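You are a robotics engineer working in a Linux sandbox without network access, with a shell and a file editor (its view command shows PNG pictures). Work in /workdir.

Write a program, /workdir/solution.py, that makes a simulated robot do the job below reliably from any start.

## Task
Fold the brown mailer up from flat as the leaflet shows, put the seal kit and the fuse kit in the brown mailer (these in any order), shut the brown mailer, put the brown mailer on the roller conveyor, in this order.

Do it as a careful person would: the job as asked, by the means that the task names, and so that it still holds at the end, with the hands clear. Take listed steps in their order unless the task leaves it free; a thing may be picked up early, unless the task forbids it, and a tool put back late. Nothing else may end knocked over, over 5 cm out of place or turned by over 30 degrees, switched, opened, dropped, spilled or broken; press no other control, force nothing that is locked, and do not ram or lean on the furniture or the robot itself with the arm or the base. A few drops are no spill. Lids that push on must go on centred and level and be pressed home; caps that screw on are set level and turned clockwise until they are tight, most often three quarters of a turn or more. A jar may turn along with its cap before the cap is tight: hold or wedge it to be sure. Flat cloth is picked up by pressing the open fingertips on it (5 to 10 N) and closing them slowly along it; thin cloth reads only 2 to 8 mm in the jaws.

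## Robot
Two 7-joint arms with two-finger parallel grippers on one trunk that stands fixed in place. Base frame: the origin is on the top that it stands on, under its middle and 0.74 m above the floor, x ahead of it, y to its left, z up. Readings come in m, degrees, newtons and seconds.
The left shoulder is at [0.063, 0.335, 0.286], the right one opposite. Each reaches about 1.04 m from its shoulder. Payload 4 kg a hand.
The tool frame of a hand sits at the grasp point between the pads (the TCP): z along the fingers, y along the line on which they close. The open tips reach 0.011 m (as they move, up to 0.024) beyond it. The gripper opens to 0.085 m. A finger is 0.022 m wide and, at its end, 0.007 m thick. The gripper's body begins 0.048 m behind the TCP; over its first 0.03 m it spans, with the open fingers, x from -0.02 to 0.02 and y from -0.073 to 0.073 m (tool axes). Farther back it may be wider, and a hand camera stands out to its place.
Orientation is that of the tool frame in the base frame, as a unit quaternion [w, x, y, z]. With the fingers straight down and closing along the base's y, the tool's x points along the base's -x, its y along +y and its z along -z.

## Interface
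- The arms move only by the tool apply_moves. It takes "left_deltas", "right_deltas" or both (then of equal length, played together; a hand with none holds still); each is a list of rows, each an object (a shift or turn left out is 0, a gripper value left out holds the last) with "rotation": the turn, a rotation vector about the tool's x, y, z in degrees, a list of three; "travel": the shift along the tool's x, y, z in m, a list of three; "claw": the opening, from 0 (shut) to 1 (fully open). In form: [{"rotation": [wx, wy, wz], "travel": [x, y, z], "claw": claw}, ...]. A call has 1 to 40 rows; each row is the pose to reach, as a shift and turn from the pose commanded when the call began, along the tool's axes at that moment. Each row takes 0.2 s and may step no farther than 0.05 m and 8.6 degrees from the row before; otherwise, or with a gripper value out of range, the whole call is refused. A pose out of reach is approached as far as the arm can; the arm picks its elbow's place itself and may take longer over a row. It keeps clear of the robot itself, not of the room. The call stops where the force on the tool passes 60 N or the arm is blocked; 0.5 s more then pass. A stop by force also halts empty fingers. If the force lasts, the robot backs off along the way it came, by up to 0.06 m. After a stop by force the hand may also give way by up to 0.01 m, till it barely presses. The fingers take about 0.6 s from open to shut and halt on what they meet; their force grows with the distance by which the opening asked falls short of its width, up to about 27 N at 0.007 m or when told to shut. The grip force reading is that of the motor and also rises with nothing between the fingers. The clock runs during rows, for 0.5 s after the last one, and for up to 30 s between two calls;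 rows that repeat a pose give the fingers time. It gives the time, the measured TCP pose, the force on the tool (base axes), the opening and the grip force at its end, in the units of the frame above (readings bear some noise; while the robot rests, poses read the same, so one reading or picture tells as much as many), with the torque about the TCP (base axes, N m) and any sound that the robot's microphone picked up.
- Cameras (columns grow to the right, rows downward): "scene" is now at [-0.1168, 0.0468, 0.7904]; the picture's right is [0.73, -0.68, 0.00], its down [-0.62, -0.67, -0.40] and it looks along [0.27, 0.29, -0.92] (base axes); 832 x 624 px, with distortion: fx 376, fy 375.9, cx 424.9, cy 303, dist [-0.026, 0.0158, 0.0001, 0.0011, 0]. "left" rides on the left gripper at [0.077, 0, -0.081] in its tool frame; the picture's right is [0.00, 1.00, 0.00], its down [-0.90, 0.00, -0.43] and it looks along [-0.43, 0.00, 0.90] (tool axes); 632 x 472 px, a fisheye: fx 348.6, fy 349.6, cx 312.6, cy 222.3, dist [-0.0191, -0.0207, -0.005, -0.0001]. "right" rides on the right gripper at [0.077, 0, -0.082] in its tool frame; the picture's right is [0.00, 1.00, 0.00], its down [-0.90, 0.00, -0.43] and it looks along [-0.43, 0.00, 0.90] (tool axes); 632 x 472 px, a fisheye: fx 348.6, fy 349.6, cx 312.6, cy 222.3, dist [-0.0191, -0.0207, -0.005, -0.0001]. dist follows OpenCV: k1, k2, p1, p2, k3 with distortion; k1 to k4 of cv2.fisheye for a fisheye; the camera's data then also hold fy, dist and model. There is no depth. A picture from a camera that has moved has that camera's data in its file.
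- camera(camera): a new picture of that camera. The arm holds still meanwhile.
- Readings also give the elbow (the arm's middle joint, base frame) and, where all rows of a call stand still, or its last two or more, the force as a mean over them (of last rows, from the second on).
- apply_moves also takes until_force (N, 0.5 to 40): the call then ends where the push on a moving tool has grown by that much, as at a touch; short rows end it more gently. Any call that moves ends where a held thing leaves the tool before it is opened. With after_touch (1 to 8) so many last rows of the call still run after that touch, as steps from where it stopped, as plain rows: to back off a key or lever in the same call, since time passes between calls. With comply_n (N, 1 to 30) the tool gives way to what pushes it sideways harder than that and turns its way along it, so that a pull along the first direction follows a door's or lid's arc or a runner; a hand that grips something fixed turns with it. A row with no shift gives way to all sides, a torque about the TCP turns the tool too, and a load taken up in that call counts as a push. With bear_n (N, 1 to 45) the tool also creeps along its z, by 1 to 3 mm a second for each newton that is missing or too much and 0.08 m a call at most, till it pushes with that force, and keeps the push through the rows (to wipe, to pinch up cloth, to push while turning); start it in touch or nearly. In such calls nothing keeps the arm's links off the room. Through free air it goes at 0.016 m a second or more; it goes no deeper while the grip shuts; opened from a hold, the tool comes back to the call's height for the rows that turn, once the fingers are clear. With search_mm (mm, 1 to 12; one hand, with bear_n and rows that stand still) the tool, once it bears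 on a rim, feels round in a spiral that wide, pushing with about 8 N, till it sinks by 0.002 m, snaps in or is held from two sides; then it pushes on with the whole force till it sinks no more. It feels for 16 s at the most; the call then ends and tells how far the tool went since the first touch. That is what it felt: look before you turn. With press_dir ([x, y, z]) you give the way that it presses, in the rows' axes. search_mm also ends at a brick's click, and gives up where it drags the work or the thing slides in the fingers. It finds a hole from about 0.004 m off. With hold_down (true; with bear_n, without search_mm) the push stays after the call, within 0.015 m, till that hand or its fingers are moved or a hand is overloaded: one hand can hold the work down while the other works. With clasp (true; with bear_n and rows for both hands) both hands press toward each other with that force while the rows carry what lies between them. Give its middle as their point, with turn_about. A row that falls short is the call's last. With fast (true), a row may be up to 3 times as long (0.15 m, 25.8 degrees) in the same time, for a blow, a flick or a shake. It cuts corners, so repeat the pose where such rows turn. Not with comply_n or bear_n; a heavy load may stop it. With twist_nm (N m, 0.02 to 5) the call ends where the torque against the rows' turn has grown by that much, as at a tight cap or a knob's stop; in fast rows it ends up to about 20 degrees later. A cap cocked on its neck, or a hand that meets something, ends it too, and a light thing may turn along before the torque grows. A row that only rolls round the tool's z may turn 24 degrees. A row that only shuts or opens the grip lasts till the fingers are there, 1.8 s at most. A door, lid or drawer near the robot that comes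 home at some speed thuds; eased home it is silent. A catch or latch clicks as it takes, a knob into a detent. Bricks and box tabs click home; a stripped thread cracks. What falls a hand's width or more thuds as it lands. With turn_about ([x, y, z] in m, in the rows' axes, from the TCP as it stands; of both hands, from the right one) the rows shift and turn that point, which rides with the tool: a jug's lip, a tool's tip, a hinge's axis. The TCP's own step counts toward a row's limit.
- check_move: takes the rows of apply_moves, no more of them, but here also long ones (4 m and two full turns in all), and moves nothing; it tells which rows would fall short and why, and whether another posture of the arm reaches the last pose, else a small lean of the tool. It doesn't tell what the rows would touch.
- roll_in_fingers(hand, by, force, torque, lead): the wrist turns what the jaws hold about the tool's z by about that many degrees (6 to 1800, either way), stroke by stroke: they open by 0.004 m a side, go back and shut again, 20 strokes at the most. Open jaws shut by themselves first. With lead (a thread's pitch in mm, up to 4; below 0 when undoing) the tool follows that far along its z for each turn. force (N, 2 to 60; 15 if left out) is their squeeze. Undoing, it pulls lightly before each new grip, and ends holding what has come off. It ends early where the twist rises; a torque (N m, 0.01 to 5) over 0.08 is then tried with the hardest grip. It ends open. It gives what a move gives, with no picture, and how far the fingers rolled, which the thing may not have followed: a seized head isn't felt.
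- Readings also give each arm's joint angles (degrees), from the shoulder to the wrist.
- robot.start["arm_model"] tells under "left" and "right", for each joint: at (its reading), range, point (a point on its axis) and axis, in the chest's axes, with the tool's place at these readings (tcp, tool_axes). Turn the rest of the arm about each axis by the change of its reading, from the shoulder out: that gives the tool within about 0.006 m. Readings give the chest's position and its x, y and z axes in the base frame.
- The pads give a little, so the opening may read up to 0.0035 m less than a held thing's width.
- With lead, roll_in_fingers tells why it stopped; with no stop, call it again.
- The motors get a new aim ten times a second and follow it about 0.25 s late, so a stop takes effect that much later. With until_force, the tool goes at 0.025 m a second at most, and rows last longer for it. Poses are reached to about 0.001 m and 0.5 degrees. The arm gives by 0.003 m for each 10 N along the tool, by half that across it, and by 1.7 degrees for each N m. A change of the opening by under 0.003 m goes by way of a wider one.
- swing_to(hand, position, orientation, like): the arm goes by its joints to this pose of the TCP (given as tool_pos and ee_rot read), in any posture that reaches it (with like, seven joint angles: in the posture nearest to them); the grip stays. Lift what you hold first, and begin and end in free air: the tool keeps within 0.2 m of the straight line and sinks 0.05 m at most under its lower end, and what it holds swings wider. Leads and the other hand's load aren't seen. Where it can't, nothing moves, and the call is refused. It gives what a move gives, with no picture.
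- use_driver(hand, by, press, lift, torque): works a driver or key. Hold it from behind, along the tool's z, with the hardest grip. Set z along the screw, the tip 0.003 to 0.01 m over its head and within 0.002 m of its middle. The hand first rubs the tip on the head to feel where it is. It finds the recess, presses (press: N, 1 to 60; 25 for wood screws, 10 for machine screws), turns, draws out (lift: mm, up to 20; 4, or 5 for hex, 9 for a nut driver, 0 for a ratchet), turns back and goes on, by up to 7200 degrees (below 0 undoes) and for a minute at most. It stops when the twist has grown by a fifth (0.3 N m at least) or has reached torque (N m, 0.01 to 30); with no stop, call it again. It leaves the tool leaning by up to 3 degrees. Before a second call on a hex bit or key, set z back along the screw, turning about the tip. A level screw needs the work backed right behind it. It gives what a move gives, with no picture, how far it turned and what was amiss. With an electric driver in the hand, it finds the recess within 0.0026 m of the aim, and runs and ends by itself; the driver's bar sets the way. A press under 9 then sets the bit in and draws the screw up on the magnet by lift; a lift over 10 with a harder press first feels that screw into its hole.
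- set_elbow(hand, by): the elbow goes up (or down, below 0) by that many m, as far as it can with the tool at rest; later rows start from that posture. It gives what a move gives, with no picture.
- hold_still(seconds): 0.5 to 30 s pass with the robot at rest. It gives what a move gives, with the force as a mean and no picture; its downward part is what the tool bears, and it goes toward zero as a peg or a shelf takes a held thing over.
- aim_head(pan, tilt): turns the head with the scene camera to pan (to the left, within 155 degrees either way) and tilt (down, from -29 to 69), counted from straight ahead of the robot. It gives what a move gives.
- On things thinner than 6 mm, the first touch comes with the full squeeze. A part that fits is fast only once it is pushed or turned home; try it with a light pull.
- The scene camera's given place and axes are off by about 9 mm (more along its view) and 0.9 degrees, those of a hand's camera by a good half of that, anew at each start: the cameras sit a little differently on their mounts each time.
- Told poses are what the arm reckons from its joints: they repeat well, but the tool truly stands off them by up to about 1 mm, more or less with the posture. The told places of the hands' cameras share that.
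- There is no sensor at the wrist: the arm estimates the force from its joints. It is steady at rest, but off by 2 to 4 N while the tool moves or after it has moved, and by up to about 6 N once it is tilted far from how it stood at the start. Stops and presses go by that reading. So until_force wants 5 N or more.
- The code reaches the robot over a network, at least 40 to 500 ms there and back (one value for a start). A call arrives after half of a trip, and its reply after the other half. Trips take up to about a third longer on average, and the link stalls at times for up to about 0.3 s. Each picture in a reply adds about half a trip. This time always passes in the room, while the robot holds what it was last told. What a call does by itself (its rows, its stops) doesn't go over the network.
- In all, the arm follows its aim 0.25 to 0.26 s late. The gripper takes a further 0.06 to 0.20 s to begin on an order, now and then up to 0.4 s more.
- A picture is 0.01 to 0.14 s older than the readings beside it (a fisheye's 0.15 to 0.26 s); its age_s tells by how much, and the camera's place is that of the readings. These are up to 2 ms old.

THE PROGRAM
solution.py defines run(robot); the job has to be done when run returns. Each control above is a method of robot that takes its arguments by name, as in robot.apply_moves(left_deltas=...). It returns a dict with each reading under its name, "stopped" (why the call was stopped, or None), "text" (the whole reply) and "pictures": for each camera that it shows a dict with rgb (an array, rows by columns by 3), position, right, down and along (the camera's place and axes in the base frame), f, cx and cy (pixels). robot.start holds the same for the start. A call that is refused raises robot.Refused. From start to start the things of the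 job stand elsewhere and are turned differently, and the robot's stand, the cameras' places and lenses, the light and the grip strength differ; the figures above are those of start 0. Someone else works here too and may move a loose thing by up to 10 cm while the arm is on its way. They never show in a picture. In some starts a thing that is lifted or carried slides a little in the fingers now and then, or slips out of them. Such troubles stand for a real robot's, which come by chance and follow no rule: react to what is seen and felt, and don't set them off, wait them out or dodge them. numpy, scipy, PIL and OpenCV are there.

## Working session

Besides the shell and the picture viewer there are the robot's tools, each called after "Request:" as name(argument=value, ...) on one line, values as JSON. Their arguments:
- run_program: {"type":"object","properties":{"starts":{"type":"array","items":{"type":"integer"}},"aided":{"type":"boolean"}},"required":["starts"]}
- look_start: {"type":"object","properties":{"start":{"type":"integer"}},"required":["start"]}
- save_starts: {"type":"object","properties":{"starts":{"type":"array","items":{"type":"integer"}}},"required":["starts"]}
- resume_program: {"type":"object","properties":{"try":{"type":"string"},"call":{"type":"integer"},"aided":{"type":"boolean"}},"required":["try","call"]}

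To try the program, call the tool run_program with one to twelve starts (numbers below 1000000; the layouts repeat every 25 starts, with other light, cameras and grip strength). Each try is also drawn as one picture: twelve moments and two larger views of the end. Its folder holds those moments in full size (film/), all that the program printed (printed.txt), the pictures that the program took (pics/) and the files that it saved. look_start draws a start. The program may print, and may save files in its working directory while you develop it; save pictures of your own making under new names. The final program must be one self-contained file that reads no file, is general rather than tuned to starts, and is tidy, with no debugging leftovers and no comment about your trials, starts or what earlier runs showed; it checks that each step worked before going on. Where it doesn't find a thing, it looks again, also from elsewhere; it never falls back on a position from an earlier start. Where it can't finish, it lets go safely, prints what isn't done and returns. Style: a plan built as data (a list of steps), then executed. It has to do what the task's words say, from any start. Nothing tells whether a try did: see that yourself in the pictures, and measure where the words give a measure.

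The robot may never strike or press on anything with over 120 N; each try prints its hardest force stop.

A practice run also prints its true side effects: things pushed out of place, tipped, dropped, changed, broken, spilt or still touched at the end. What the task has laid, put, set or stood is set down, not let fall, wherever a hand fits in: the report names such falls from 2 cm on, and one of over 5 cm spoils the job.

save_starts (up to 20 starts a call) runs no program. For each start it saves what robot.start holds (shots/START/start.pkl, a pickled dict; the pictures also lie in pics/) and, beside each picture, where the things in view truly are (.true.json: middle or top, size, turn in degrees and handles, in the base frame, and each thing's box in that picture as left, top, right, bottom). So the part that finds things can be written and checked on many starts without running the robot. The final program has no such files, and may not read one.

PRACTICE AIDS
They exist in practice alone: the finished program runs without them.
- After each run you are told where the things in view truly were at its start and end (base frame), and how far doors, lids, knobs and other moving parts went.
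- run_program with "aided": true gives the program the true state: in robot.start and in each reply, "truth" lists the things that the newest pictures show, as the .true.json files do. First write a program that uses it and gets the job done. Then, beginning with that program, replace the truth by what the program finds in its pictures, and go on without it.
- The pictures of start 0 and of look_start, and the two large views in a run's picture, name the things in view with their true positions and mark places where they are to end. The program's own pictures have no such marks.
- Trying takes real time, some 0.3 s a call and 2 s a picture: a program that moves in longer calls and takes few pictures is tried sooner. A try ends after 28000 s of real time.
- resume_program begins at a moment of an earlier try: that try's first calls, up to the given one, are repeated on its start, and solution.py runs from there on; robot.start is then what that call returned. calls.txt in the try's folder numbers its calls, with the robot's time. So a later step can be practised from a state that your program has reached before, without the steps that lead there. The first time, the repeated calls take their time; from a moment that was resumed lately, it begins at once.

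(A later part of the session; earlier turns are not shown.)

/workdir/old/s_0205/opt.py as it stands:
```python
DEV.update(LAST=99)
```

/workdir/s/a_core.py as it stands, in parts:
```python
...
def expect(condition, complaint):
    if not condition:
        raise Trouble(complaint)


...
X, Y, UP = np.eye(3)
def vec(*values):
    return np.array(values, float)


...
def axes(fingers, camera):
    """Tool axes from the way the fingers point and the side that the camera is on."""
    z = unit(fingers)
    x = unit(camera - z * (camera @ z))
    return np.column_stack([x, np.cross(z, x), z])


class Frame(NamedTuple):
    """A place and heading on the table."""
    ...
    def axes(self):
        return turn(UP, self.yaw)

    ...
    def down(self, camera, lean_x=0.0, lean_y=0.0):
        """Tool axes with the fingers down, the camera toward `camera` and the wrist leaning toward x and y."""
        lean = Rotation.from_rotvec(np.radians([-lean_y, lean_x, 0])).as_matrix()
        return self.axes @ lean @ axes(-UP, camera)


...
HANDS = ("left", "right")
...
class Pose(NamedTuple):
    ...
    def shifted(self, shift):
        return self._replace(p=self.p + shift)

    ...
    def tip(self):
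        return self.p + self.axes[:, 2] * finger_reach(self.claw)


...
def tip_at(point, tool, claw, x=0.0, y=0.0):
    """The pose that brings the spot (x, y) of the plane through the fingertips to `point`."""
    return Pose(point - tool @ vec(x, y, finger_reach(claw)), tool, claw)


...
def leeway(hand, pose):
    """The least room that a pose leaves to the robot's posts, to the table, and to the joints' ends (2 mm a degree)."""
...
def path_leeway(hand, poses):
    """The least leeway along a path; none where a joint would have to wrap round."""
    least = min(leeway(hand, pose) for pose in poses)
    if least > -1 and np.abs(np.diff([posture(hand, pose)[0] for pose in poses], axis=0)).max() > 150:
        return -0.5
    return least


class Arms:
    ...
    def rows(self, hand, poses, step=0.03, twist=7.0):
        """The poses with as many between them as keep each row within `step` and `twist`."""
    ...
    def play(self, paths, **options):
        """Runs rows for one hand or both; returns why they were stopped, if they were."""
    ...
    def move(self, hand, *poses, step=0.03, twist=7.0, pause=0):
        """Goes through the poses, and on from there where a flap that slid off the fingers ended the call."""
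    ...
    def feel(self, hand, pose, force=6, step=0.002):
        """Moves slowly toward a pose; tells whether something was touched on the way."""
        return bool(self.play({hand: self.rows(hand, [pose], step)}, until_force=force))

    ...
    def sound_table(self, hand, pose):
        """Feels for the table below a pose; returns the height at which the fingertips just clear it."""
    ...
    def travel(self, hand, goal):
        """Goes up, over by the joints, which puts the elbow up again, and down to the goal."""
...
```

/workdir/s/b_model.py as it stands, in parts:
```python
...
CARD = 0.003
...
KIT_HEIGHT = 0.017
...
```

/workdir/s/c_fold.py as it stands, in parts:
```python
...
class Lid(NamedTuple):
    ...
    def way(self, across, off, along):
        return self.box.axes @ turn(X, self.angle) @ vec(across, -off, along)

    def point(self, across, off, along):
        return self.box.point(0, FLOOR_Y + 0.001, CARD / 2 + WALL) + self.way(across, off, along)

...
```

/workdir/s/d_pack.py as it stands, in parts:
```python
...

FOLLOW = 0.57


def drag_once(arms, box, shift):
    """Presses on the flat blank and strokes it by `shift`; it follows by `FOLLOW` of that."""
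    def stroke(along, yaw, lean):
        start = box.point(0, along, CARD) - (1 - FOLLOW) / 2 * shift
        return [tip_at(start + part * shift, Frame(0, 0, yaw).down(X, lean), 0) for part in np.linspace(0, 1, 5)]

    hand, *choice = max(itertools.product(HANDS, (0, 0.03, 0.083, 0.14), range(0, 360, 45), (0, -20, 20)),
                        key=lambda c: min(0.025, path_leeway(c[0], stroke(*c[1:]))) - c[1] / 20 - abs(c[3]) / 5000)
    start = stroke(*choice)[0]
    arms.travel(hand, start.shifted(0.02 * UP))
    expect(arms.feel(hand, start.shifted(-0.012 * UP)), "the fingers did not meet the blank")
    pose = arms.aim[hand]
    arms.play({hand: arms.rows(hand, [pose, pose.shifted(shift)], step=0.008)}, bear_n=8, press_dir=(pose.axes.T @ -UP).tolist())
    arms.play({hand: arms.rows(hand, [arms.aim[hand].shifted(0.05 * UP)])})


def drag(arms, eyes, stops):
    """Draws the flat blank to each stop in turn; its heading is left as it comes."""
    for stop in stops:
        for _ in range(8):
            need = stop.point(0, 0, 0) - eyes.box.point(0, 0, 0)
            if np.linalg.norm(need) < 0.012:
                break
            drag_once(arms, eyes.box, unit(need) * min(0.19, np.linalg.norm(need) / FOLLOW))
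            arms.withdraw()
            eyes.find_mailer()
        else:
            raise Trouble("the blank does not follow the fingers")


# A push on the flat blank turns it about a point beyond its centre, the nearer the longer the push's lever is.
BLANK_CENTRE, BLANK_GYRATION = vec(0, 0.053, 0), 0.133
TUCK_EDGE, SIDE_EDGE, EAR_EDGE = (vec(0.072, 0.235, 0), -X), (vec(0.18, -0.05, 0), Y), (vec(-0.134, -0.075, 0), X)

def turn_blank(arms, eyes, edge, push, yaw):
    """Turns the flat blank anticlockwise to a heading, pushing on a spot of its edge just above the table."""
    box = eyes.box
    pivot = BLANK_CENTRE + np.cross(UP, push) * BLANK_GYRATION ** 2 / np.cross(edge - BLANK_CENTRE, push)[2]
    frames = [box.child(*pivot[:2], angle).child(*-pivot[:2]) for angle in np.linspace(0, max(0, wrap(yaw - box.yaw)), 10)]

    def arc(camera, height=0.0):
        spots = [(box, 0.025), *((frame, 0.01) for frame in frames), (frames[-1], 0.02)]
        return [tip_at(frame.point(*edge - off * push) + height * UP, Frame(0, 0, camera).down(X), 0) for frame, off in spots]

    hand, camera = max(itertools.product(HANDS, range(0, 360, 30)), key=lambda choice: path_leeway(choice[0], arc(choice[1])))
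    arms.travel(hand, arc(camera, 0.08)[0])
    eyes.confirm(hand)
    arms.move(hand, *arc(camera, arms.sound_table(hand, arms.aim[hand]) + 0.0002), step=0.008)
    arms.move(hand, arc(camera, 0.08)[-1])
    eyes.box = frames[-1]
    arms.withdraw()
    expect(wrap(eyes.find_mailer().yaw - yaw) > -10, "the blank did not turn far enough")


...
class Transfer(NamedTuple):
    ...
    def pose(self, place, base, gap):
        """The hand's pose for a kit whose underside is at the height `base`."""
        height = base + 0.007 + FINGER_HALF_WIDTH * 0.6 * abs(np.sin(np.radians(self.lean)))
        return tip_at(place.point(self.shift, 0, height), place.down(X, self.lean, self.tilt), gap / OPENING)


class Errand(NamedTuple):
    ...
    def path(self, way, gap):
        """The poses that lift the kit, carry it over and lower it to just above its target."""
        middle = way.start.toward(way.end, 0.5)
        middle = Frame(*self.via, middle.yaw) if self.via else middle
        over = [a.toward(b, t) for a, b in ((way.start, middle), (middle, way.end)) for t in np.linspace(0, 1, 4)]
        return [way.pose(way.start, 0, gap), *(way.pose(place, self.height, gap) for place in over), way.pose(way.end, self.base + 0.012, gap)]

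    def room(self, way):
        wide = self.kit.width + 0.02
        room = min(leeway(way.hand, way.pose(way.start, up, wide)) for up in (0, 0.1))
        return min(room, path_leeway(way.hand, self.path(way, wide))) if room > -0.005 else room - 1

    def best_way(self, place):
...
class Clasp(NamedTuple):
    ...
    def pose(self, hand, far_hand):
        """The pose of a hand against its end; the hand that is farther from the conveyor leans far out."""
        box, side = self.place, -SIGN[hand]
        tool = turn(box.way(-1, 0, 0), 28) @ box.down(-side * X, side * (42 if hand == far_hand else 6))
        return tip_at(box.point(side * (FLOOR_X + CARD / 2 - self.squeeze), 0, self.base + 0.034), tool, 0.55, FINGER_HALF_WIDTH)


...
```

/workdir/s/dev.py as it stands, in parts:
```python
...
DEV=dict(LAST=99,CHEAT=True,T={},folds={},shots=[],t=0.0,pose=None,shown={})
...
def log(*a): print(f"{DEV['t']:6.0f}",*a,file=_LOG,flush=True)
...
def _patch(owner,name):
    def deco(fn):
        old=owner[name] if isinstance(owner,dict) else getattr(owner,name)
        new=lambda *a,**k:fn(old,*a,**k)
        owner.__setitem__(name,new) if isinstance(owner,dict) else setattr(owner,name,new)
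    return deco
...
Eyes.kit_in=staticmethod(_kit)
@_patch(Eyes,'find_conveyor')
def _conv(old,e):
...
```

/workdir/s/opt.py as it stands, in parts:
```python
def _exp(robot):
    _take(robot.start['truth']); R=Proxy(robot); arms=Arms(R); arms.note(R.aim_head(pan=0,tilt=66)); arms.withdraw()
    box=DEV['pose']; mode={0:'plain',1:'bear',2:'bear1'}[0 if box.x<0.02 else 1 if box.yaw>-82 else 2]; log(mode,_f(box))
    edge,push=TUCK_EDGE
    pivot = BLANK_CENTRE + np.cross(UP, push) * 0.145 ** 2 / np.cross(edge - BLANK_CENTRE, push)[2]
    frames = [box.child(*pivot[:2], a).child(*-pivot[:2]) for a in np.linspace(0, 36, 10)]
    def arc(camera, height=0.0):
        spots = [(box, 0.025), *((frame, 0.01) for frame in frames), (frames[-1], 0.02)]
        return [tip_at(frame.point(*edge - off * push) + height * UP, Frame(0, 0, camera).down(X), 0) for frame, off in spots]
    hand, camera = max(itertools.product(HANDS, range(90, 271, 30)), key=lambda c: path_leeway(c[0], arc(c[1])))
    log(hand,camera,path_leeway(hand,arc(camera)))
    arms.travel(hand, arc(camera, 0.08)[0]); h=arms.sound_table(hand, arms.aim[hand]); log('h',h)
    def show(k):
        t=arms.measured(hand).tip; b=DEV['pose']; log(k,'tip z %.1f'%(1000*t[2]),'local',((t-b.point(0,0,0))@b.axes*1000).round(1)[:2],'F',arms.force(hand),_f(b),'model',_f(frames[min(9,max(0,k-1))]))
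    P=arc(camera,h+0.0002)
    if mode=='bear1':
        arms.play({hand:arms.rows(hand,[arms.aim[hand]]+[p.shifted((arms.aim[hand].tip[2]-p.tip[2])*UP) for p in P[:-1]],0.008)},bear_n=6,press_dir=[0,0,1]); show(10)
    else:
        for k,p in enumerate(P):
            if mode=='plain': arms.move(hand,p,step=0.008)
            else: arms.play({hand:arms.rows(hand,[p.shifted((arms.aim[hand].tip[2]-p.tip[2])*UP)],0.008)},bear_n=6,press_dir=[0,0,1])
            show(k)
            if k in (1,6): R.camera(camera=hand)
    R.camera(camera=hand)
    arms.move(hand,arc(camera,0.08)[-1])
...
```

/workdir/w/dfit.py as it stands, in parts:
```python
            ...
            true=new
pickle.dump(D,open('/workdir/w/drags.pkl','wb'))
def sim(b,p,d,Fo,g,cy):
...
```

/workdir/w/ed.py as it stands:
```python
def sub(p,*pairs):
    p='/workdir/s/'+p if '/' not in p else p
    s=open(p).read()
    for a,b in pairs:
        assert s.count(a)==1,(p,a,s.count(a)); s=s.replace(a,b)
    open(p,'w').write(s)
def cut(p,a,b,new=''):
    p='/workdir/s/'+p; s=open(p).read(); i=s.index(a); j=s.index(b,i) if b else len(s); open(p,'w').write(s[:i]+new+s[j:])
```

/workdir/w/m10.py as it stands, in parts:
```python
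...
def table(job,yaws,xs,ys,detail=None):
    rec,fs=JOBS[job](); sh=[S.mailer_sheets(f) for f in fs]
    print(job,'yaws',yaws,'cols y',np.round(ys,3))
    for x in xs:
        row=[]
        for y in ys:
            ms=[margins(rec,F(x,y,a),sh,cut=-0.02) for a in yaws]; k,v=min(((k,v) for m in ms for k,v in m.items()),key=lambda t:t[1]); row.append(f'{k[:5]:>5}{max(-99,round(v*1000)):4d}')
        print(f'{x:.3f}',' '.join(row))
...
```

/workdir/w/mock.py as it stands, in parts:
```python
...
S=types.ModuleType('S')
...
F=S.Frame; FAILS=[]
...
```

Request:
run_program(starts=[2,3,19], aided=true)

```text
start 2: the program ran to its end; ended at 59 s after 30 calls; force stops 0; side effects: none; picture: runs/041_start2/film.png
truly, at the start (base frame, m): brown mailer middle [0.007, -0.169, 0.002], turned -101.0 degrees; seal kit middle [0.086, 0.112, 0.009], turned -26.0 degrees; brown mailer inside top [0.011, -0.169, 0.003], turned -101.0 degrees; fuse kit middle [0.235, 0.134, 0.009], turned -106.0 degrees; roller conveyor top [0.165, -0.575, 0.05], turned -90.0 degrees; leaflet middle [0.442, -0.133, 0.133], turned -93.0 degrees; fourteenth dispatch roller middle [0.366, -0.575, 0.038], turned to 0.0 degrees (shut 0.0, open 360.0); thirteenth dispatch roller middle [0.335, -0.575, 0.038], turned to 0.0 degrees (shut 0.0, open 360.0); twelfth dispatch roller middle [0.304, -0.575, 0.038], turned to 0.0 degrees (shut 0.0, open 360.0); eleventh dispatch roller middle [0.273, -0.575, 0.038], turned to 0.0 degrees (shut 0.0, open 360.0); tenth dispatch roller middle [0.242, -0.575, 0.038], turned to 0.0 degrees (shut 0.0, open 360.0); ninth dispatch roller middle [0.211, -0.575, 0.038], turned to 0.0 degrees (shut 0.0, open 360.0); eighth dispatch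 roller middle [0.18, -0.575, 0.038], turned to 0.0 degrees (shut 0.0, open 360.0); seventh dispatch roller middle [0.149, -0.575, 0.038], turned to 0.0 degrees (shut 0.0, open 360.0); sixth dispatch roller middle [0.118, -0.575, 0.038], turned to 0.0 degrees (shut 0.0, open 360.0); brown mailer tuck flap middle [0.246, -0.216, 0.002], turned to -0.0 degrees (shut 90.0, open 0.0)
truly, at the end (base frame, m): brown mailer middle [0.007, -0.13, 0.002], turned -73.0 degrees; seal kit middle [0.086, 0.112, 0.009], turned -26.0 degrees; brown mailer inside top [0.01, -0.129, 0.003], turned -73.0 degrees; fuse kit middle [0.235, 0.134, 0.009], turned -106.0 degrees; roller conveyor top [0.165, -0.575, 0.05], turned -90.0 degrees; brown mailer tuck flap middle [0.239, -0.058, 0.002], turned to 0.0 degrees (shut 90.0, open 0.0); brown mailer right lid wing middle [0.194, -0.175, 0.002], turned to 0.1 degrees (shut 90.0, open 0.0); brown mailer lid middle [0.165, -0.081, 0.002], turned to -0.0 degrees (shut 90.0, open 0.0); leaflet middle [0.442, -0.133, 0.133], turned -93.0 degrees; brown mailer right back ear middle [0.117, -0.209, 0.002], turned to 0.0 degrees (shut 90.0, open 0.0); brown mailer back wall middle [0.086, -0.105, 0.002], turned to 0.0 degrees (shut 90.0, open 0.0); brown mailer left lid wing middle [0.136, 0.013, 0.002], turned to 0.0 degrees (shut 90.0, open 0.0); brown mailer left back ear middle [0.053, -0.002, 0.002], turned to 0.0 degrees (shut 90.0, open 0.0); brown mailer right outer wall middle [0.041, -0.243, 0.002], turned to 0.0 degrees (shut 90.0, open 0.0); brown mailer right wall top middle [0.051, -0.274, 0.002], turned to 0.0 degrees (shut 90.0, open 0.0); brown mailer right inner wall middle [0.061, -0.305, 0.002], turned to 0.0 degrees (shut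 90.0, open 0.0)
truly, parts that move: fourteenth dispatch roller turns from 0 (shut) to 360 (open) degrees: 0 at the start, 0 to 0 on the way, 0 at the end; thirteenth dispatch roller turns from 0 (shut) to 360 (open) degrees: 0 at the start, 0 to 0 on the way, 0 at the end; twelfth dispatch roller turns from 0 (shut) to 360 (open) degrees: 0 at the start, 0 to 0 on the way, 0 at the end; eleventh dispatch roller turns from 0 (shut) to 360 (open) degrees: 0 at the start, 0 to 0 on the way, 0 at the end; tenth dispatch roller turns from 0 (shut) to 360 (open) degrees: 0 at the start, 0 to 0 on the way, 0 at the end; ninth dispatch roller turns from 0 (shut) to 360 (open) degrees: 0 at the start, 0 to 0 on the way, 0 at the end; eighth dispatch roller turns from 0 (shut) to 360 (open) degrees: 0 at the start, 0 to 0 on the way, 0 at the end; seventh dispatch roller turns from 0 (shut) to 360 (open) degrees: 0 at the start, 0 to 0 on the way, 0 at the end

start 3: the program ran to its end; ended at 43 s after 17 calls; force stops 0; side effects: none; picture: runs/041_start3/film.png
truly, at the start (base frame, m): brown mailer middle [0.033, -0.165, 0.002], turned -100.0 degrees; seal kit middle [0.016, 0.155, 0.009], turned -8.0 degrees; brown mailer inside top [0.037, -0.166, 0.003], turned -100.0 degrees; fuse kit middle [0.182, 0.06, 0.009], turned -37.0 degrees; roller conveyor top [0.165, -0.575, 0.05], turned -90.0 degrees; fourteenth dispatch roller middle [0.366, -0.575, 0.038], turned to 0.0 degrees (shut 0.0, open 360.0); thirteenth dispatch roller middle [0.335, -0.575, 0.038], turned to 0.0 degrees (shut 0.0, open 360.0); twelfth dispatch roller middle [0.304, -0.575, 0.038], turned to 0.0 degrees (shut 0.0, open 360.0); eleventh dispatch roller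 middle [0.273, -0.575, 0.038], turned to 0.0 degrees (shut 0.0, open 360.0); tenth dispatch roller middle [0.242, -0.575, 0.038], turned to 0.0 degrees (shut 0.0, open 360.0); ninth dispatch roller middle [0.211, -0.575, 0.038], turned to 0.0 degrees (shut 0.0, open 360.0); leaflet middle [0.468, -0.208, 0.133], turned -98.0 degrees; eighth dispatch roller middle [0.18, -0.575, 0.038], turned to 0.0 degrees (shut 0.0, open 360.0); seventh dispatch roller middle [0.149, -0.575, 0.038], turned to 0.0 degrees (shut 0.0, open 360.0); sixth dispatch roller middle [0.118, -0.575, 0.038], turned to 0.0 degrees (shut 0.0, open 360.0); fifth dispatch roller middle [0.087, -0.575, 0.038], turned to 0.0 degrees (shut 0.0, open 360.0)
truly, at the end (base frame, m): brown mailer middle [0.024, -0.133, 0.002], turned -64.0 degrees; seal kit middle [0.016, 0.155, 0.009], turned -8.0 degrees; brown mailer inside top [0.027, -0.131, 0.003], turned -64.0 degrees; fuse kit middle [0.177, 0.076, 0.009], turned -39.0 degrees; roller conveyor top [0.165, -0.575, 0.05], turned -90.0 degrees; brown mailer right lid wing middle [0.216, -0.147, 0.002], turned to 0.0 degrees (shut 90.0, open 0.0); brown mailer tuck flap middle [0.242, -0.024, 0.002], turned to -0.0 degrees (shut 90.0, open 0.0); brown mailer lid middle [0.172, -0.059, 0.002], turned to 0.0 degrees (shut 90.0, open 0.0); brown mailer right back ear middle [0.146, -0.193, 0.002], turned to 0.0 degrees (shut 90.0, open 0.0); brown mailer back wall middle [0.099, -0.095, 0.002], turned to 0.0 degrees (shut 90.0, open 0.0); leaflet middle [0.468, -0.208, 0.133], turned -98.0 degrees; brown mailer left lid wing middle [0.129, 0.029, 0.002], turned to 0.0 degrees (shut 90.0, open 0.0); brown mailer right outer wall middle [0.076, -0.238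, 0.002], turned to 0.0 degrees (shut 90.0, open 0.0); brown mailer right wall top middle [0.091, -0.268, 0.002], turned to -0.0 degrees (shut 90.0, open 0.0); brown mailer left back ear middle [0.049, 0.001, 0.002], turned to 0.0 degrees (shut 90.0, open 0.0); brown mailer right inner wall middle [0.105, -0.297, 0.002], turned to -0.0 degrees (shut 90.0, open 0.0)
truly, parts that move: fourteenth dispatch roller turns from 0 (shut) to 360 (open) degrees: 0 at the start, 0 to 0 on the way, 0 at the end; thirteenth dispatch roller turns from 0 (shut) to 360 (open) degrees: 0 at the start, 0 to 0 on the way, 0 at the end; twelfth dispatch roller turns from 0 (shut) to 360 (open) degrees: 0 at the start, 0 to 0 on the way, 0 at the end; eleventh dispatch roller turns from 0 (shut) to 360 (open) degrees: 0 at the start, 0 to 0 on the way, 0 at the end; tenth dispatch roller turns from 0 (shut) to 360 (open) degrees: 0 at the start, 0 to 0 on the way, 0 at the end; ninth dispatch roller turns from 0 (shut) to 360 (open) degrees: 0 at the start, 0 to 0 on the way, 0 at the end; eighth dispatch roller turns from 0 (shut) to 360 (open) degrees: 0 at the start, 0 to 0 on the way, 0 at the end; seventh dispatch roller turns from 0 (shut) to 360 (open) degrees: 0 at the start, 0 to 0 on the way, 0 at the end

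start 19: the program ran to its end; ended at 51 s after 30 calls; force stops 0; side effects: none; picture: runs/041_start19/film.png
truly, at the start (base frame, m): brown mailer middle [0.049, -0.164, 0.002], turned -79.0 degrees; seal kit middle [-0.004, 0.151, 0.009], turned 118.0 degrees; brown mailer inside top [0.053, -0.163, 0.003], turned -79.0 degrees; fuse kit middle [0.161, 0.064, 0.009], turned 106.0 degrees; roller conveyor top [0.165, -0.575, 0.05], turned -90.0 degrees; leaflet middle [0.475, -0.188, 0.133], turned -95.0 degrees; brown mailer tuck flap middle [0.287, -0.116, 0.002], turned to -0.0 degrees (shut 90.0, open 0.0); fourteenth dispatch roller middle [0.366, -0.575, 0.038], turned to 0.0 degrees (shut 0.0, open 360.0); thirteenth dispatch roller middle [0.335, -0.575, 0.038], turned to 0.0 degrees (shut 0.0, open 360.0); brown mailer left lid wing middle [0.192, -0.034, 0.002], turned to 0.0 degrees (shut 90.0, open 0.0); twelfth dispatch roller middle [0.304, -0.575, 0.038], turned to 0.0 degrees (shut 0.0, open 360.0); brown mailer lid middle [0.211, -0.131, 0.002], turned to -0.0 degrees (shut 90.0, open 0.0); eleventh dispatch roller middle [0.273, -0.575, 0.038], turned to 0.0 degrees (shut 0.0, open 360.0); tenth dispatch roller middle [0.242, -0.575, 0.038], turned to 0.0 degrees (shut 0.0, open 360.0); ninth dispatch roller middle [0.211, -0.575, 0.038], turned to 0.0 degrees (shut 0.0, open 360.0); brown mailer right lid wing middle [0.231, -0.228, 0.002], turned to 0.0 degrees (shut 90.0, open 0.0)
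truly, at the end (base frame, m): brown mailer middle [0.028, -0.133, 0.002], turned -42.0 degrees; seal kit middle [-0.004, 0.151, 0.009], turned 118.0 degrees; brown mailer inside top [0.031, -0.13, 0.003], turned -42.0 degrees; fuse kit middle [0.118, 0.132, 0.009], turned 76.0 degrees; roller conveyor top [0.165, -0.575, 0.05], turned -90.0 degrees; brown mailer right lid wing middle [0.213, -0.077, 0.002], turned to 0.0 degrees (shut 90.0, open 0.0); brown mailer tuck flap middle [0.192, 0.047, 0.002], turned to 0.0 degrees (shut 90.0, open 0.0); brown mailer lid middle [0.14, -0.011, 0.002], turned to -0.0 degrees (shut 90.0, open 0.0); brown mailer right back ear middle [0.164, -0.145, 0.002], turned to 0.0 degrees (shut 90.0, open 0.0); brown mailer back wall middle [0.085, -0.071, 0.002], turned to 0.0 degrees (shut 90.0, open 0.0); brown mailer left lid wing middle [0.067, 0.056, 0.002], turned to 0.0 degrees (shut 90.0, open 0.0); brown mailer right outer wall middle [0.116, -0.212, 0.002], turned to 0.0 degrees (shut 90.0, open 0.0); brown mailer right wall top middle [0.14, -0.235, 0.002], turned to -0.0 degrees (shut 90.0, open 0.0); leaflet middle [0.475, -0.188, 0.133], turned -95.0 degrees; brown mailer right inner wall middle [0.164, -0.256, 0.002], turned to -0.0 degrees (shut 90.0, open 0.0); fourteenth dispatch roller middle [0.366, -0.575, 0.038], turned to 0.0 degrees (shut 0.0, open 360.0)
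truly, parts that move: brown mailer tuck flap turns from 90 (shut) to 0 (open) degrees: -0 at the start, -0 to -0 on the way, 0 at the end; fourteenth dispatch roller turns from 0 (shut) to 360 (open) degrees: 0 at the start, 0 to 0 on the way, 0 at the end; thirteenth dispatch roller turns from 0 (shut) to 360 (open) degrees: 0 at the start, 0 to 0 on the way, 0 at the end; brown mailer left lid wing turns from 90 (shut) to 0 (open) degrees: 0 at the start, 0 to 0.1 on the way, 0 at the end; twelfth dispatch roller turns from 0 (shut) to 360 (open) degrees: 0 at the start, 0 to 0 on the way, 0 at the end; brown mailer lid turns from 90 (shut) to 0 (open) degrees: -0 at the start, -0 to -0 on the way, -0 at the end; eleventh dispatch roller turns from 0 (shut) to 360 (open) degrees: 0 at the start, 0 to 0 on the way, 0 at the end; tenth dispatch roller turns from 0 (shut) to 360 (open) degrees: 0 at the start, 0 to 0 on the way, 0 at the end
```

```bash
cd /workdir; for s in 2 3 19; do grep -v "   #" runs/041_start$s/log.txt | cut -c1-170; done
```

```text
    23 plain (0.007 -0.169 -101.0)
    23 left 270 0.045171808263282265
    38 h 0.00017334537123455838
    40 0 tip z 0.7 local [ 97.1 235.9] F [0.2 1.7 1. ] (0.007 -0.169 -101.1) model (0.007 -0.169 -101.0)
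    41 1 tip z 0.1 local [ 85.  235.1] F [0.7 0.9 2.4] (0.007 -0.168 -100.7) model (0.007 -0.169 -101.0)
    43 2 tip z 0.8 local [ 83.7 236.5] F [-0.4 -0.2  1.4] (0.007 -0.163 -97.1) model (0.008 -0.165 -97.0)
    44 3 tip z -0.0 local [ 83.7 235.9] F [-0.5  1.3  2.7] (0.007 -0.160 -92.7) model (0.008 -0.160 -93.0)
    46 4 tip z 0.7 local [ 82.7 237.8] F [-1.1  1.7  2.2] (0.006 -0.156 -88.9) model (0.008 -0.156 -89.0)
    48 5 tip z 0.8 local [ 84.3 237.5] F [0.6 1.5 1.8] (0.006 -0.151 -84.9) model (0.008 -0.152 -85.0)
    49 6 tip z 1.1 local [ 83.9 238.2] F [ 0.7 -0.9  1.8] (0.005 -0.147 -80.9) model (0.007 -0.147 -81.0)
    51 7 tip z 2.7 local [ 77.6 239.1] F [-0.3 -0.4  5.8] (0.005 -0.143 -78.4) model (0.007 -0.143 -77.0)
    52 8 tip z 2.7 local [ 68.8 240.5] F [ 0.6 -2.9  7.3] (0.005 -0.139 -76.4) model (0.005 -0.139 -73.0)
    54 9 tip z 2.7 local [ 63.3 241.9] F [-0.5 -0.9  7.5] (0.004 -0.134 -74.1) model (0.004 -0.135 -69.0)
    56 10 tip z 2.6 local [ 55.7 242.4] F [ 0.4 -2.4  5.1] (0.004 -0.128 -72.2) model (0.002 -0.131 -65.0)
    57 11 tip z 2.7 local [ 57.5 242.1] F [-2.6  4.7  7.6] (0.007 -0.130 -72.7) model (0.002 -0.131 -65.0)
    21 bear1 (0.033 -0.165 -100.0)
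    21 left 210 0.0451708222837172
    35 h 0.00047353903728539854
    42 10 tip z -0.3 local [ 78.6 241.2] F [ 0.2 -2.9  5. ] (0.024 -0.133 -64.2) model (0.028 -0.127 -64.0)
    20 bear (0.049 -0.164 -79.0)
    20 left 150 0.0477228670991303
    36 h -0.0001265576951993909
    37 0 tip z -0.6 local [ 99.2 234.5] F [-0.8  1.1  3.7] (0.049 -0.164 -78.6) model (0.049 -0.164 -79.0)
    38 1 tip z -0.2 local [ 86.1 234.2] F [-1.4 -3.4  4.8] (0.049 -0.164 -78.6) model (0.049 -0.164 -79.0)
    40 2 tip z -0.5 local [ 84.3 234.3] F [-1.5 -2.7  7. ] (0.047 -0.159 -75.0) model (0.048 -0.160 -75.0)
    41 3 tip z -0.4 local [ 85.  236.2] F [-0.5 -2.7  5.3] (0.045 -0.155 -70.4) model (0.047 -0.156 -71.0)
    42 4 tip z -0.5 local [ 85.3 235.5] F [-0.8 -4.   4.6] (0.044 -0.150 -66.7) model (0.045 -0.152 -67.0)
    43 5 tip z -0.6 local [ 85.3 235.1] F [ 1.3 -2.9  5.8] (0.042 -0.146 -62.6) model (0.043 -0.148 -63.0)
    44 6 tip z -0.5 local [ 85.5 235.2] F [ 0.1 -0.9  5.3] (0.040 -0.143 -58.3) model (0.041 -0.144 -59.0)
    46 7 tip z -0.3 local [ 84.5 235.7] F [-0.6 -2.6  4.1] (0.037 -0.140 -54.7) model (0.039 -0.140 -55.0)
    47 8 tip z -0.5 local [ 84.1 236.6] F [ 2.5 -3.6  5.8] (0.035 -0.138 -50.8) model (0.036 -0.137 -51.0)
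    48 9 tip z -0.4 local [ 83.6 237.3] F [ 1.9 -3.5  6.3] (0.032 -0.136 -46.4) model (0.033 -0.133 -47.0)
    49 10 tip z -0.3 local [ 85.1 237.4] F [ 2.2 -4.4  6.1] (0.028 -0.133 -42.2) model (0.030 -0.130 -43.0)
    50 11 tip z -0.4 local [ 87.8 237.9] F [-5.6  3.1 10.5] (0.028 -0.133 -42.2) model (0.030 -0.130 -43.0)
```

```bash
cd /workdir; echo "DEV.update(LAST=99,CHEAT=False)" > s/opt.py
cat > /tmp/e.py <<'E'
import sys; sys.path.insert(0,'/workdir/w')
from ed import *
cut('s/d_pack.py','def drag_once(','def drag(arms','''def wipe(arms, hand, poses, force):
    """Goes through the poses while pressing down, and lifts off."""
    arms.play({hand: arms.rows(hand, poses, step=0.008)}, bear_n=force, press_dir=(arms.aim[hand].axes.T @ -UP).tolist())
    arms.play({hand: arms.rows(hand, [arms.aim[hand].shifted(0.05 * UP)])})


def drag_once(arms, box, shift):
    """Presses on the flat blank, near its middle and well inside the table's edges, and strokes it by `shift`."""
    def stroke(spot, yaw, lean):
        start = box.point(*spot, CARD) - (1 - FOLLOW) / 2 * shift
        return [tip_at(start + part * shift, Frame(0, 0, yaw).down(X, lean), 0) for part in np.linspace(0, 1, 5)]

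    def merit(choice):
        hand, spot, yaw, lean = choice
        poses = stroke(spot, yaw, lean)
        room = min(0.035, path_leeway(hand, poses), *(0.18 - abs(pose.tip[0] - 0.08) for pose in poses))
        return room - np.linalg.norm(spot - BLANK_CENTRE[:2]) / 20 - abs(lean) / 5000

    hand, *choice = max(itertools.product(HANDS, DRAG_SPOTS, range(0, 360, 45), (0, -20, 20)), key=merit)
    start = stroke(*choice)[0]
    arms.travel(hand, start.shifted(0.02 * UP))
    expect(arms.feel(hand, start.shifted(-0.012 * UP)), "the fingers did not meet the blank")
    wipe(arms, hand, [arms.aim[hand], arms.aim[hand].shifted(shift)], 8)


''')
sub('s/d_pack.py',('FOLLOW = 0.57\n','''BLANK_CENTRE, BLANK_GYRATION = vec(0, 0.053, 0), 0.145
DRAG_SPOTS = [(0, -0.04), (0, 0), (0, 0.05), (0, 0.1), (0, 0.16), (0.06, 0.01), (-0.06, 0.01), (0.12, 0), (-0.12, 0)]
FOLLOW = 0.6    # the part of a stroke by which the blank goes along
'''),('''BLANK_CENTRE, BLANK_GYRATION = vec(0, 0.053, 0), 0.133
''',''),('pushing on a spot of its edge just above the table."""','with a fingertip that slides on the table and pushes on its edge."""'),
('''    arms.move(hand, *arc(camera, arms.sound_table(hand, arms.aim[hand]) + 0.0002), step=0.008)
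    arms.move(hand, arc(camera, 0.08)[-1])
''','''    arms.sound_table(hand, arms.aim[hand])
    wipe(arms, hand, arc(camera, arms.aim[hand].tip[2]), 6)
'''))
sub('w/mock.py',('d=0.57*','d=0.6*'))
E
python3 /tmp/e.py; cd w; cat > /tmp/t.py <<'E'
import sys; sys.path.insert(0,'/workdir/w')
from mock import *
box=F(0.041,0.113,1.4); sh=S.vec(-0.051,-0.113,0)
st=box.point(0,0.03,.003)-.27*sh
print([round(S.leeway('right',S.tip_at(st+p*sh,F(0,0,45).down(S.X,20),0)),3) for p in np.linspace(0,1,5)])
E
python3 /tmp/t.py; time python3 mock.py 99 2 | cut -c1-200
```

```text
[np.float64(0.007), np.float64(0.023), np.float64(0.02), np.float64(0.015), np.float64(0.002)]
start 2
  put the seal kit aside t=  69 r.post=19
     turned [ 4.00e-02  3.00e-02 -1.01e+02] [ 1.5e-02  7.8e-02 -2.5e+01]
  turn the blank         t= 132 r.leaf=20
     turned [ 2.0e-02  6.0e-02 -2.5e+01] [ 0.06   0.182 45.   ]
  turn the blank         t= 173 r.J4=4
     turned [ 0.175  0.125 45.   ] [ 0.23  0.28 96.  ]
  turn the blank         t= 229 l.post=15
  raise the front wall   t= 308 arms=11 r.post=20
  raise the back wall    t= 409 l.J6=3 l.post=18
         l.J6 ['rest:326', 'travel:310'] [0.41  0.528 0.298]
    slide -135           t= 515 M.leaf=19
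  fold in the ears of on t= 570 l.J6=2 l.kit=5
         l.J6 ['rest:326', 'travel:310'] [0.416 0.341 0.3  ]
  roll in the wall of on t= 645 arms=9
  roll in the wall of on t= 742 arms=9 l.J4=7
  bend the tuck flap     t= 796 r.J6=2
         r.J6 ['crease_tuck:261', 'travel:314'] [0.38  0.134 0.3  ]
  bend a wing of the lid t= 914 l.J6=3
         l.J6 ['crease_wing:282', 'travel:314'] [0.353 0.401 0.299]
  put the fuse kit in th t= 948 l.J4=4
  put the seal kit in th t= 982 l.J4=5
  put the mailer on the  t=1111 l.J4=8Traceback (most recent call last):
  File "/tmp/e.py", line 3, in <module>
    cut('s/d_pack.py','def drag_once(','def drag(arms','''def wipe(arms, hand, poses, force):
    ~~~^^^^^^^^^^^^^^^^^^^^^^^^^^^^^^^^^^^^^^^^^^^^^^^^^^^^^^^^^^^^^^^^^^^^^^^^^^^^^^^^^^^^^^
        """Goes through the poses while pressing down, and lifts off."""
        ^^^^^^^^^^^^^^^^^^^^^^^^^^^^^^^^^^^^^^^^^^^^^^^^^^^^^^^^^^^^^^^^
    ...<22 lines>...
    
    
    ''')
    ^^^^
  File "/workdir/w/ed.py", line 8, in cut
    p='/workdir/s/'+p; s=open(p).read(); i=s.index(a); j=s.index(b,i) if b else len(s); open(p,'w').write(s[:i]+new+s[j:])
                         ~~~~^^^
FileNotFoundError: [Errno 2] No such file or directory: '/workdir/s/s/d_pack.py'

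real	0m14.861s
user	0m14.933s
sys	0m0.043s
```

```bash
cd /workdir; cat w/ed.py; sed -i "s#'s/d_pack.py'#'d_pack.py'#g; s#'w/mock.py'#'../w/mock.py'#" /tmp/e.py; python3 /tmp/e.py; cd w; for s in 2 3 19; do python3 mock.py 6 $s | cut -c1-200 > /tmp/m$s.txt & done; wait; cat /tmp/m2.txt /tmp/m3.txt /tmp/m19.txt; nproc
```

```text
def sub(p,*pairs):
    p='/workdir/s/'+p if '/' not in p else p
    s=open(p).read()
    for a,b in pairs:
        assert s.count(a)==1,(p,a,s.count(a)); s=s.replace(a,b)
    open(p,'w').write(s)
def cut(p,a,b,new=''):
    p='/workdir/s/'+p; s=open(p).read(); i=s.index(a); j=s.index(b,i) if b else len(s); open(p,'w').write(s[:i]+new+s[j:])
start 2
  put the seal kit aside t=  69 r.post=19
     turned [ 4.00e-02  2.50e-02 -1.01e+02] [ 5.0e-03  9.3e-02 -2.5e+01]
  turn the blank         t= 132 r.leaf=20
     turned [ 1.9e-02  6.2e-02 -2.5e+01] [ 0.056  0.204 45.   ]
  turn the blank         t= 173 r.J4=5
     turned [ 0.174  0.126 45.   ] [ 0.236  0.302 96.   ]
  turn the blank         t= 231 l.post=14
  raise the front wall   t= 312 arms=11 r.post=20
start 3
     turned [ 4.0e-02  2.5e-02 -1.0e+02] [ 5.0e-03  9.2e-02 -2.5e+01]
     turned [ 1.9e-02  6.2e-02 -2.5e+01] [ 0.056  0.204 45.   ]
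  turn the blank         t= 190 r.J4=5
     turned [ 0.174  0.126 45.   ] [ 0.236  0.302 96.   ]
  turn the blank         t= 249 l.post=14
  raise the front wall   t= 329 arms=11 r.post=20
start 19
  put the seal kit aside t=  87 r.post=17
     turned [ 4.0e-02  2.5e-02 -7.9e+01] [ 5.0e-03  6.9e-02 -2.5e+01]
     turned [ 1.9e-02  6.0e-02 -2.5e+01] [ 0.056  0.203 45.   ]
  turn the blank         t= 188 r.J4=4
     turned [ 0.174  0.126 45.   ] [ 0.236  0.302 96.   ]
  turn the blank         t= 246 l.post=14
  raise the front wall   t= 326 arms=11 r.post=20
2Traceback (most recent call last):
  File "/tmp/e.py", line 39, in <module>
    sub('../w/mock.py',('d=0.57*','d=0.6*'))
    ~~~^^^^^^^^^^^^^^^^^^^^^^^^^^^^^^^^^^^^^
  File "/workdir/w/ed.py", line 3, in sub
    s=open(p).read()
      ~~~~^^^
FileNotFoundError: [Errno 2] No such file or directory: '../w/mock.py'
```

```bash
cd /workdir; sed -i 's/d=0.57\*/d=0.6*/' w/mock.py; cd w; (python3 mock.py 99 7 | cut -c1-170 > /tmp/ma.txt &  python3 mock.py 4 0 4 10 12 15 16 17 20 21 23 | cut -c1-170 > /tmp/mb.txt; wait); cat /tmp/ma.txt; grep -v "raise the front" /tmp/mb.txt
```

```text
start 7
  put the fuse kit aside t=  64 l.kit=11
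  raise the front wall   t= 159 arms=11
    slide -46            t= 184 M.post=9
  raise the back wall    t= 260 M.post=14 l.post=18 r.J4=4
  fold in the ears of on t= 315 M.post=14
    slide -134           t= 337 M.post=14 l.post=12
  roll in the wall of on t= 467 arms=9 r.J4=6
    slide -46            t= 490 l.post=12
  roll in the wall of on t= 566 arms=9 l.J4=6
  bend a wing of the lid t= 668 l.J4=7 r.J4=5
  bend a wing of the lid t= 715 l.J4=5 r.J4=7
  put the fuse kit in th t= 748 l.kit=7
  shut the mailer        t= 842 l.J7=3 l.post=18 r.J4=5
         l.J7 ['shut_lid:317'] [0.179 0.012 0.074]
  put the mailer on the  t= 886 arms=7 r.J4=2
         r.J4 ['carry_to_conveyor:270', 'go:257'] [ 0.197 -0.118  0.07 ]
start 0
  put the fuse kit aside t=  81 l.kit=12 l.post=20
    slide -46            t= 186 M.post=9
start 4
  put the seal kit aside t=  80 l.J6=5 l.kit=13 l.post=16
    slide -46            t= 186 M.post=9
start 10
  put the fuse kit aside t=  82 l.kit=12 l.post=19
    slide -46            t= 188 M.post=9
start 12
  put the seal kit aside t=  33 l.post=-3
         l.post ['park_kit:209', 'move_kit:196'] [ 0.215 -0.347  0.107]
  put the fuse kit aside t=  64 l.kit=12
    slide -46            t= 188 M.post=9
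start 15
  put the fuse kit aside t=  82 l.kit=12 l.post=6
    slide -46            t= 204 M.post=9
start 16
  put the fuse kit aside t=  82 l.kit=12 l.post=18
    slide -46            t= 189 M.post=9
start 17
  put the seal kit aside t=  81 l.kit=13
    slide -46            t= 186 M.post=9
start 20
  put the fuse kit aside t=  80 l.kit=12 l.post=8
    slide -46            t= 189 M.post=9
start 21
  put the seal kit aside t=  63 l.kit=13
    slide -46            t= 165 M.post=9
start 23
  put the fuse kit aside t=  80 l.kit=12 l.post=1
         l.post ['park_kit:209', 'move_kit:186'] [ 0.045 -0.094  0.065]
    slide -46            t= 185 M.post=9
```

```bash
cd /workdir; python3 - <<'E'
import sys; sys.path.insert(0,'/workdir/w')
from ed import *
sub('d_pack.py',('''        room = min(leeway(way.hand, way.pose(way.start, up, wide)) for up in (0, 0.1))
        return min(room, path_leeway(way.hand, self.path(way, wide))) if room > -0.005 else room - 1
''','''        room = min(leeway(way.hand, way.pose(way.start, up, wide)) for up in (0, 0.03, 0.06, 0.1))
        if room < -0.005:
            return room - 1
        return min(room, path_leeway(way.hand, [*self.path(way, wide), way.pose(way.end, self.base + 0.1, wide)]))
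'''))
E
cd w; (time python3 mock.py 2 0 4 10 12 15 16 17 20 21 23 1 5 6 | cut -c1-170 > /tmp/ma.txt &  python3 mock.py 2 7 8 9 11 13 14 18 22 24 2 3 19 | cut -c1-170 > /tmp/mb.txt; wait) 2>&1 | grep real; cat /tmp/ma.txt /tmp/mb.txt | tr '\n' ' ' | sed 's/start/\nstart/g; s/  */ /g; s/put the//g; s/kit aside//g'
```

```text
real	2m9.327s

start 0  fuse  t= 81 l.kit=12 l.post=20 
start 4  seal  t= 80 l.J6=5 l.kit=13 l.post=16 
start 10  fuse  t= 82 l.kit=12 l.post=19 
start 12  fuse  t= 63 l.kit=12 
start 15  fuse  t= 82 l.kit=12 l.post=6 
start 16  fuse  t= 82 l.kit=12 l.post=18 
start 17  seal  t= 81 l.kit=13 
start 20  fuse  t= 80 l.kit=12 l.post=7 
start 21  seal  t= 63 l.kit=13 
start 23  fuse  t= 80 l.kit=12 l.post=-1 l.post ['move_kit:189', 'feel:265'] [ 0.045 -0.094 0.02 ] 
start 1  seal  t= 31 l.kit=11  fuse  t= 63 l.kit=12 
start 5  fuse  t= 31 l.post=19  seal  t= 63 l.kit=13 
start 6  seal  t= 63 l.kit=13 
start 7  fuse  t= 64 l.kit=11 
start 8  fuse  t= 64 l.kit=12 
start 9  seal  t= 64 l.kit=13 
start 11  fuse  t= 33 r.post=18  seal  t= 65 l.kit=13 
start 13  fuse  t= 33 l.post=18  seal  t= 64 l.kit=13 
start 14  seal  t= 64 l.kit=13 
start 18  fuse  t= 65 l.kit=12 
start 22  fuse  t= 64 l.kit=12 
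start 24  fuse  t= 63 l.kit=11 
start 2  seal  t= 69 r.post=19 
start 3 
start 19  seal  t= 87 r.post=17 
```

```bash
cd /workdir; python3 - <<'E'
import sys; sys.path.insert(0,'/workdir/w')
from ed import *
sub('dev.py',('''@_patch(Eyes,'find_conveyor')''','''@_patch(Eyes,'slip_of')
def _slip(old,e,hand,kit,place,base):
    v=old(e,hand,kit,place,base); t=DEV['T'].get(kit.name)
    if not t: log('  slip %.1f'%(1000*v)); return v
    d=(vec(*t['centre'])-place.point(0,0,base+KIT_HEIGHT/2))@place.axes; log('  slip %.1f'%(1000*v),'true',(1000*d).round(1),'tilt',t.get('tilt'))
    if abs(v-d[0])>0.005:
        log('  BADSLIP')
        if DEV['CHEAT']: return d[0]
    return v
@_patch(Eyes,'find_conveyor')'''))
E
echo "DEV.update(LAST=99,CHEAT=True)" > s/opt.py; sh w/mk; cp -r s old/s_run042
```

```text
(no output)
```

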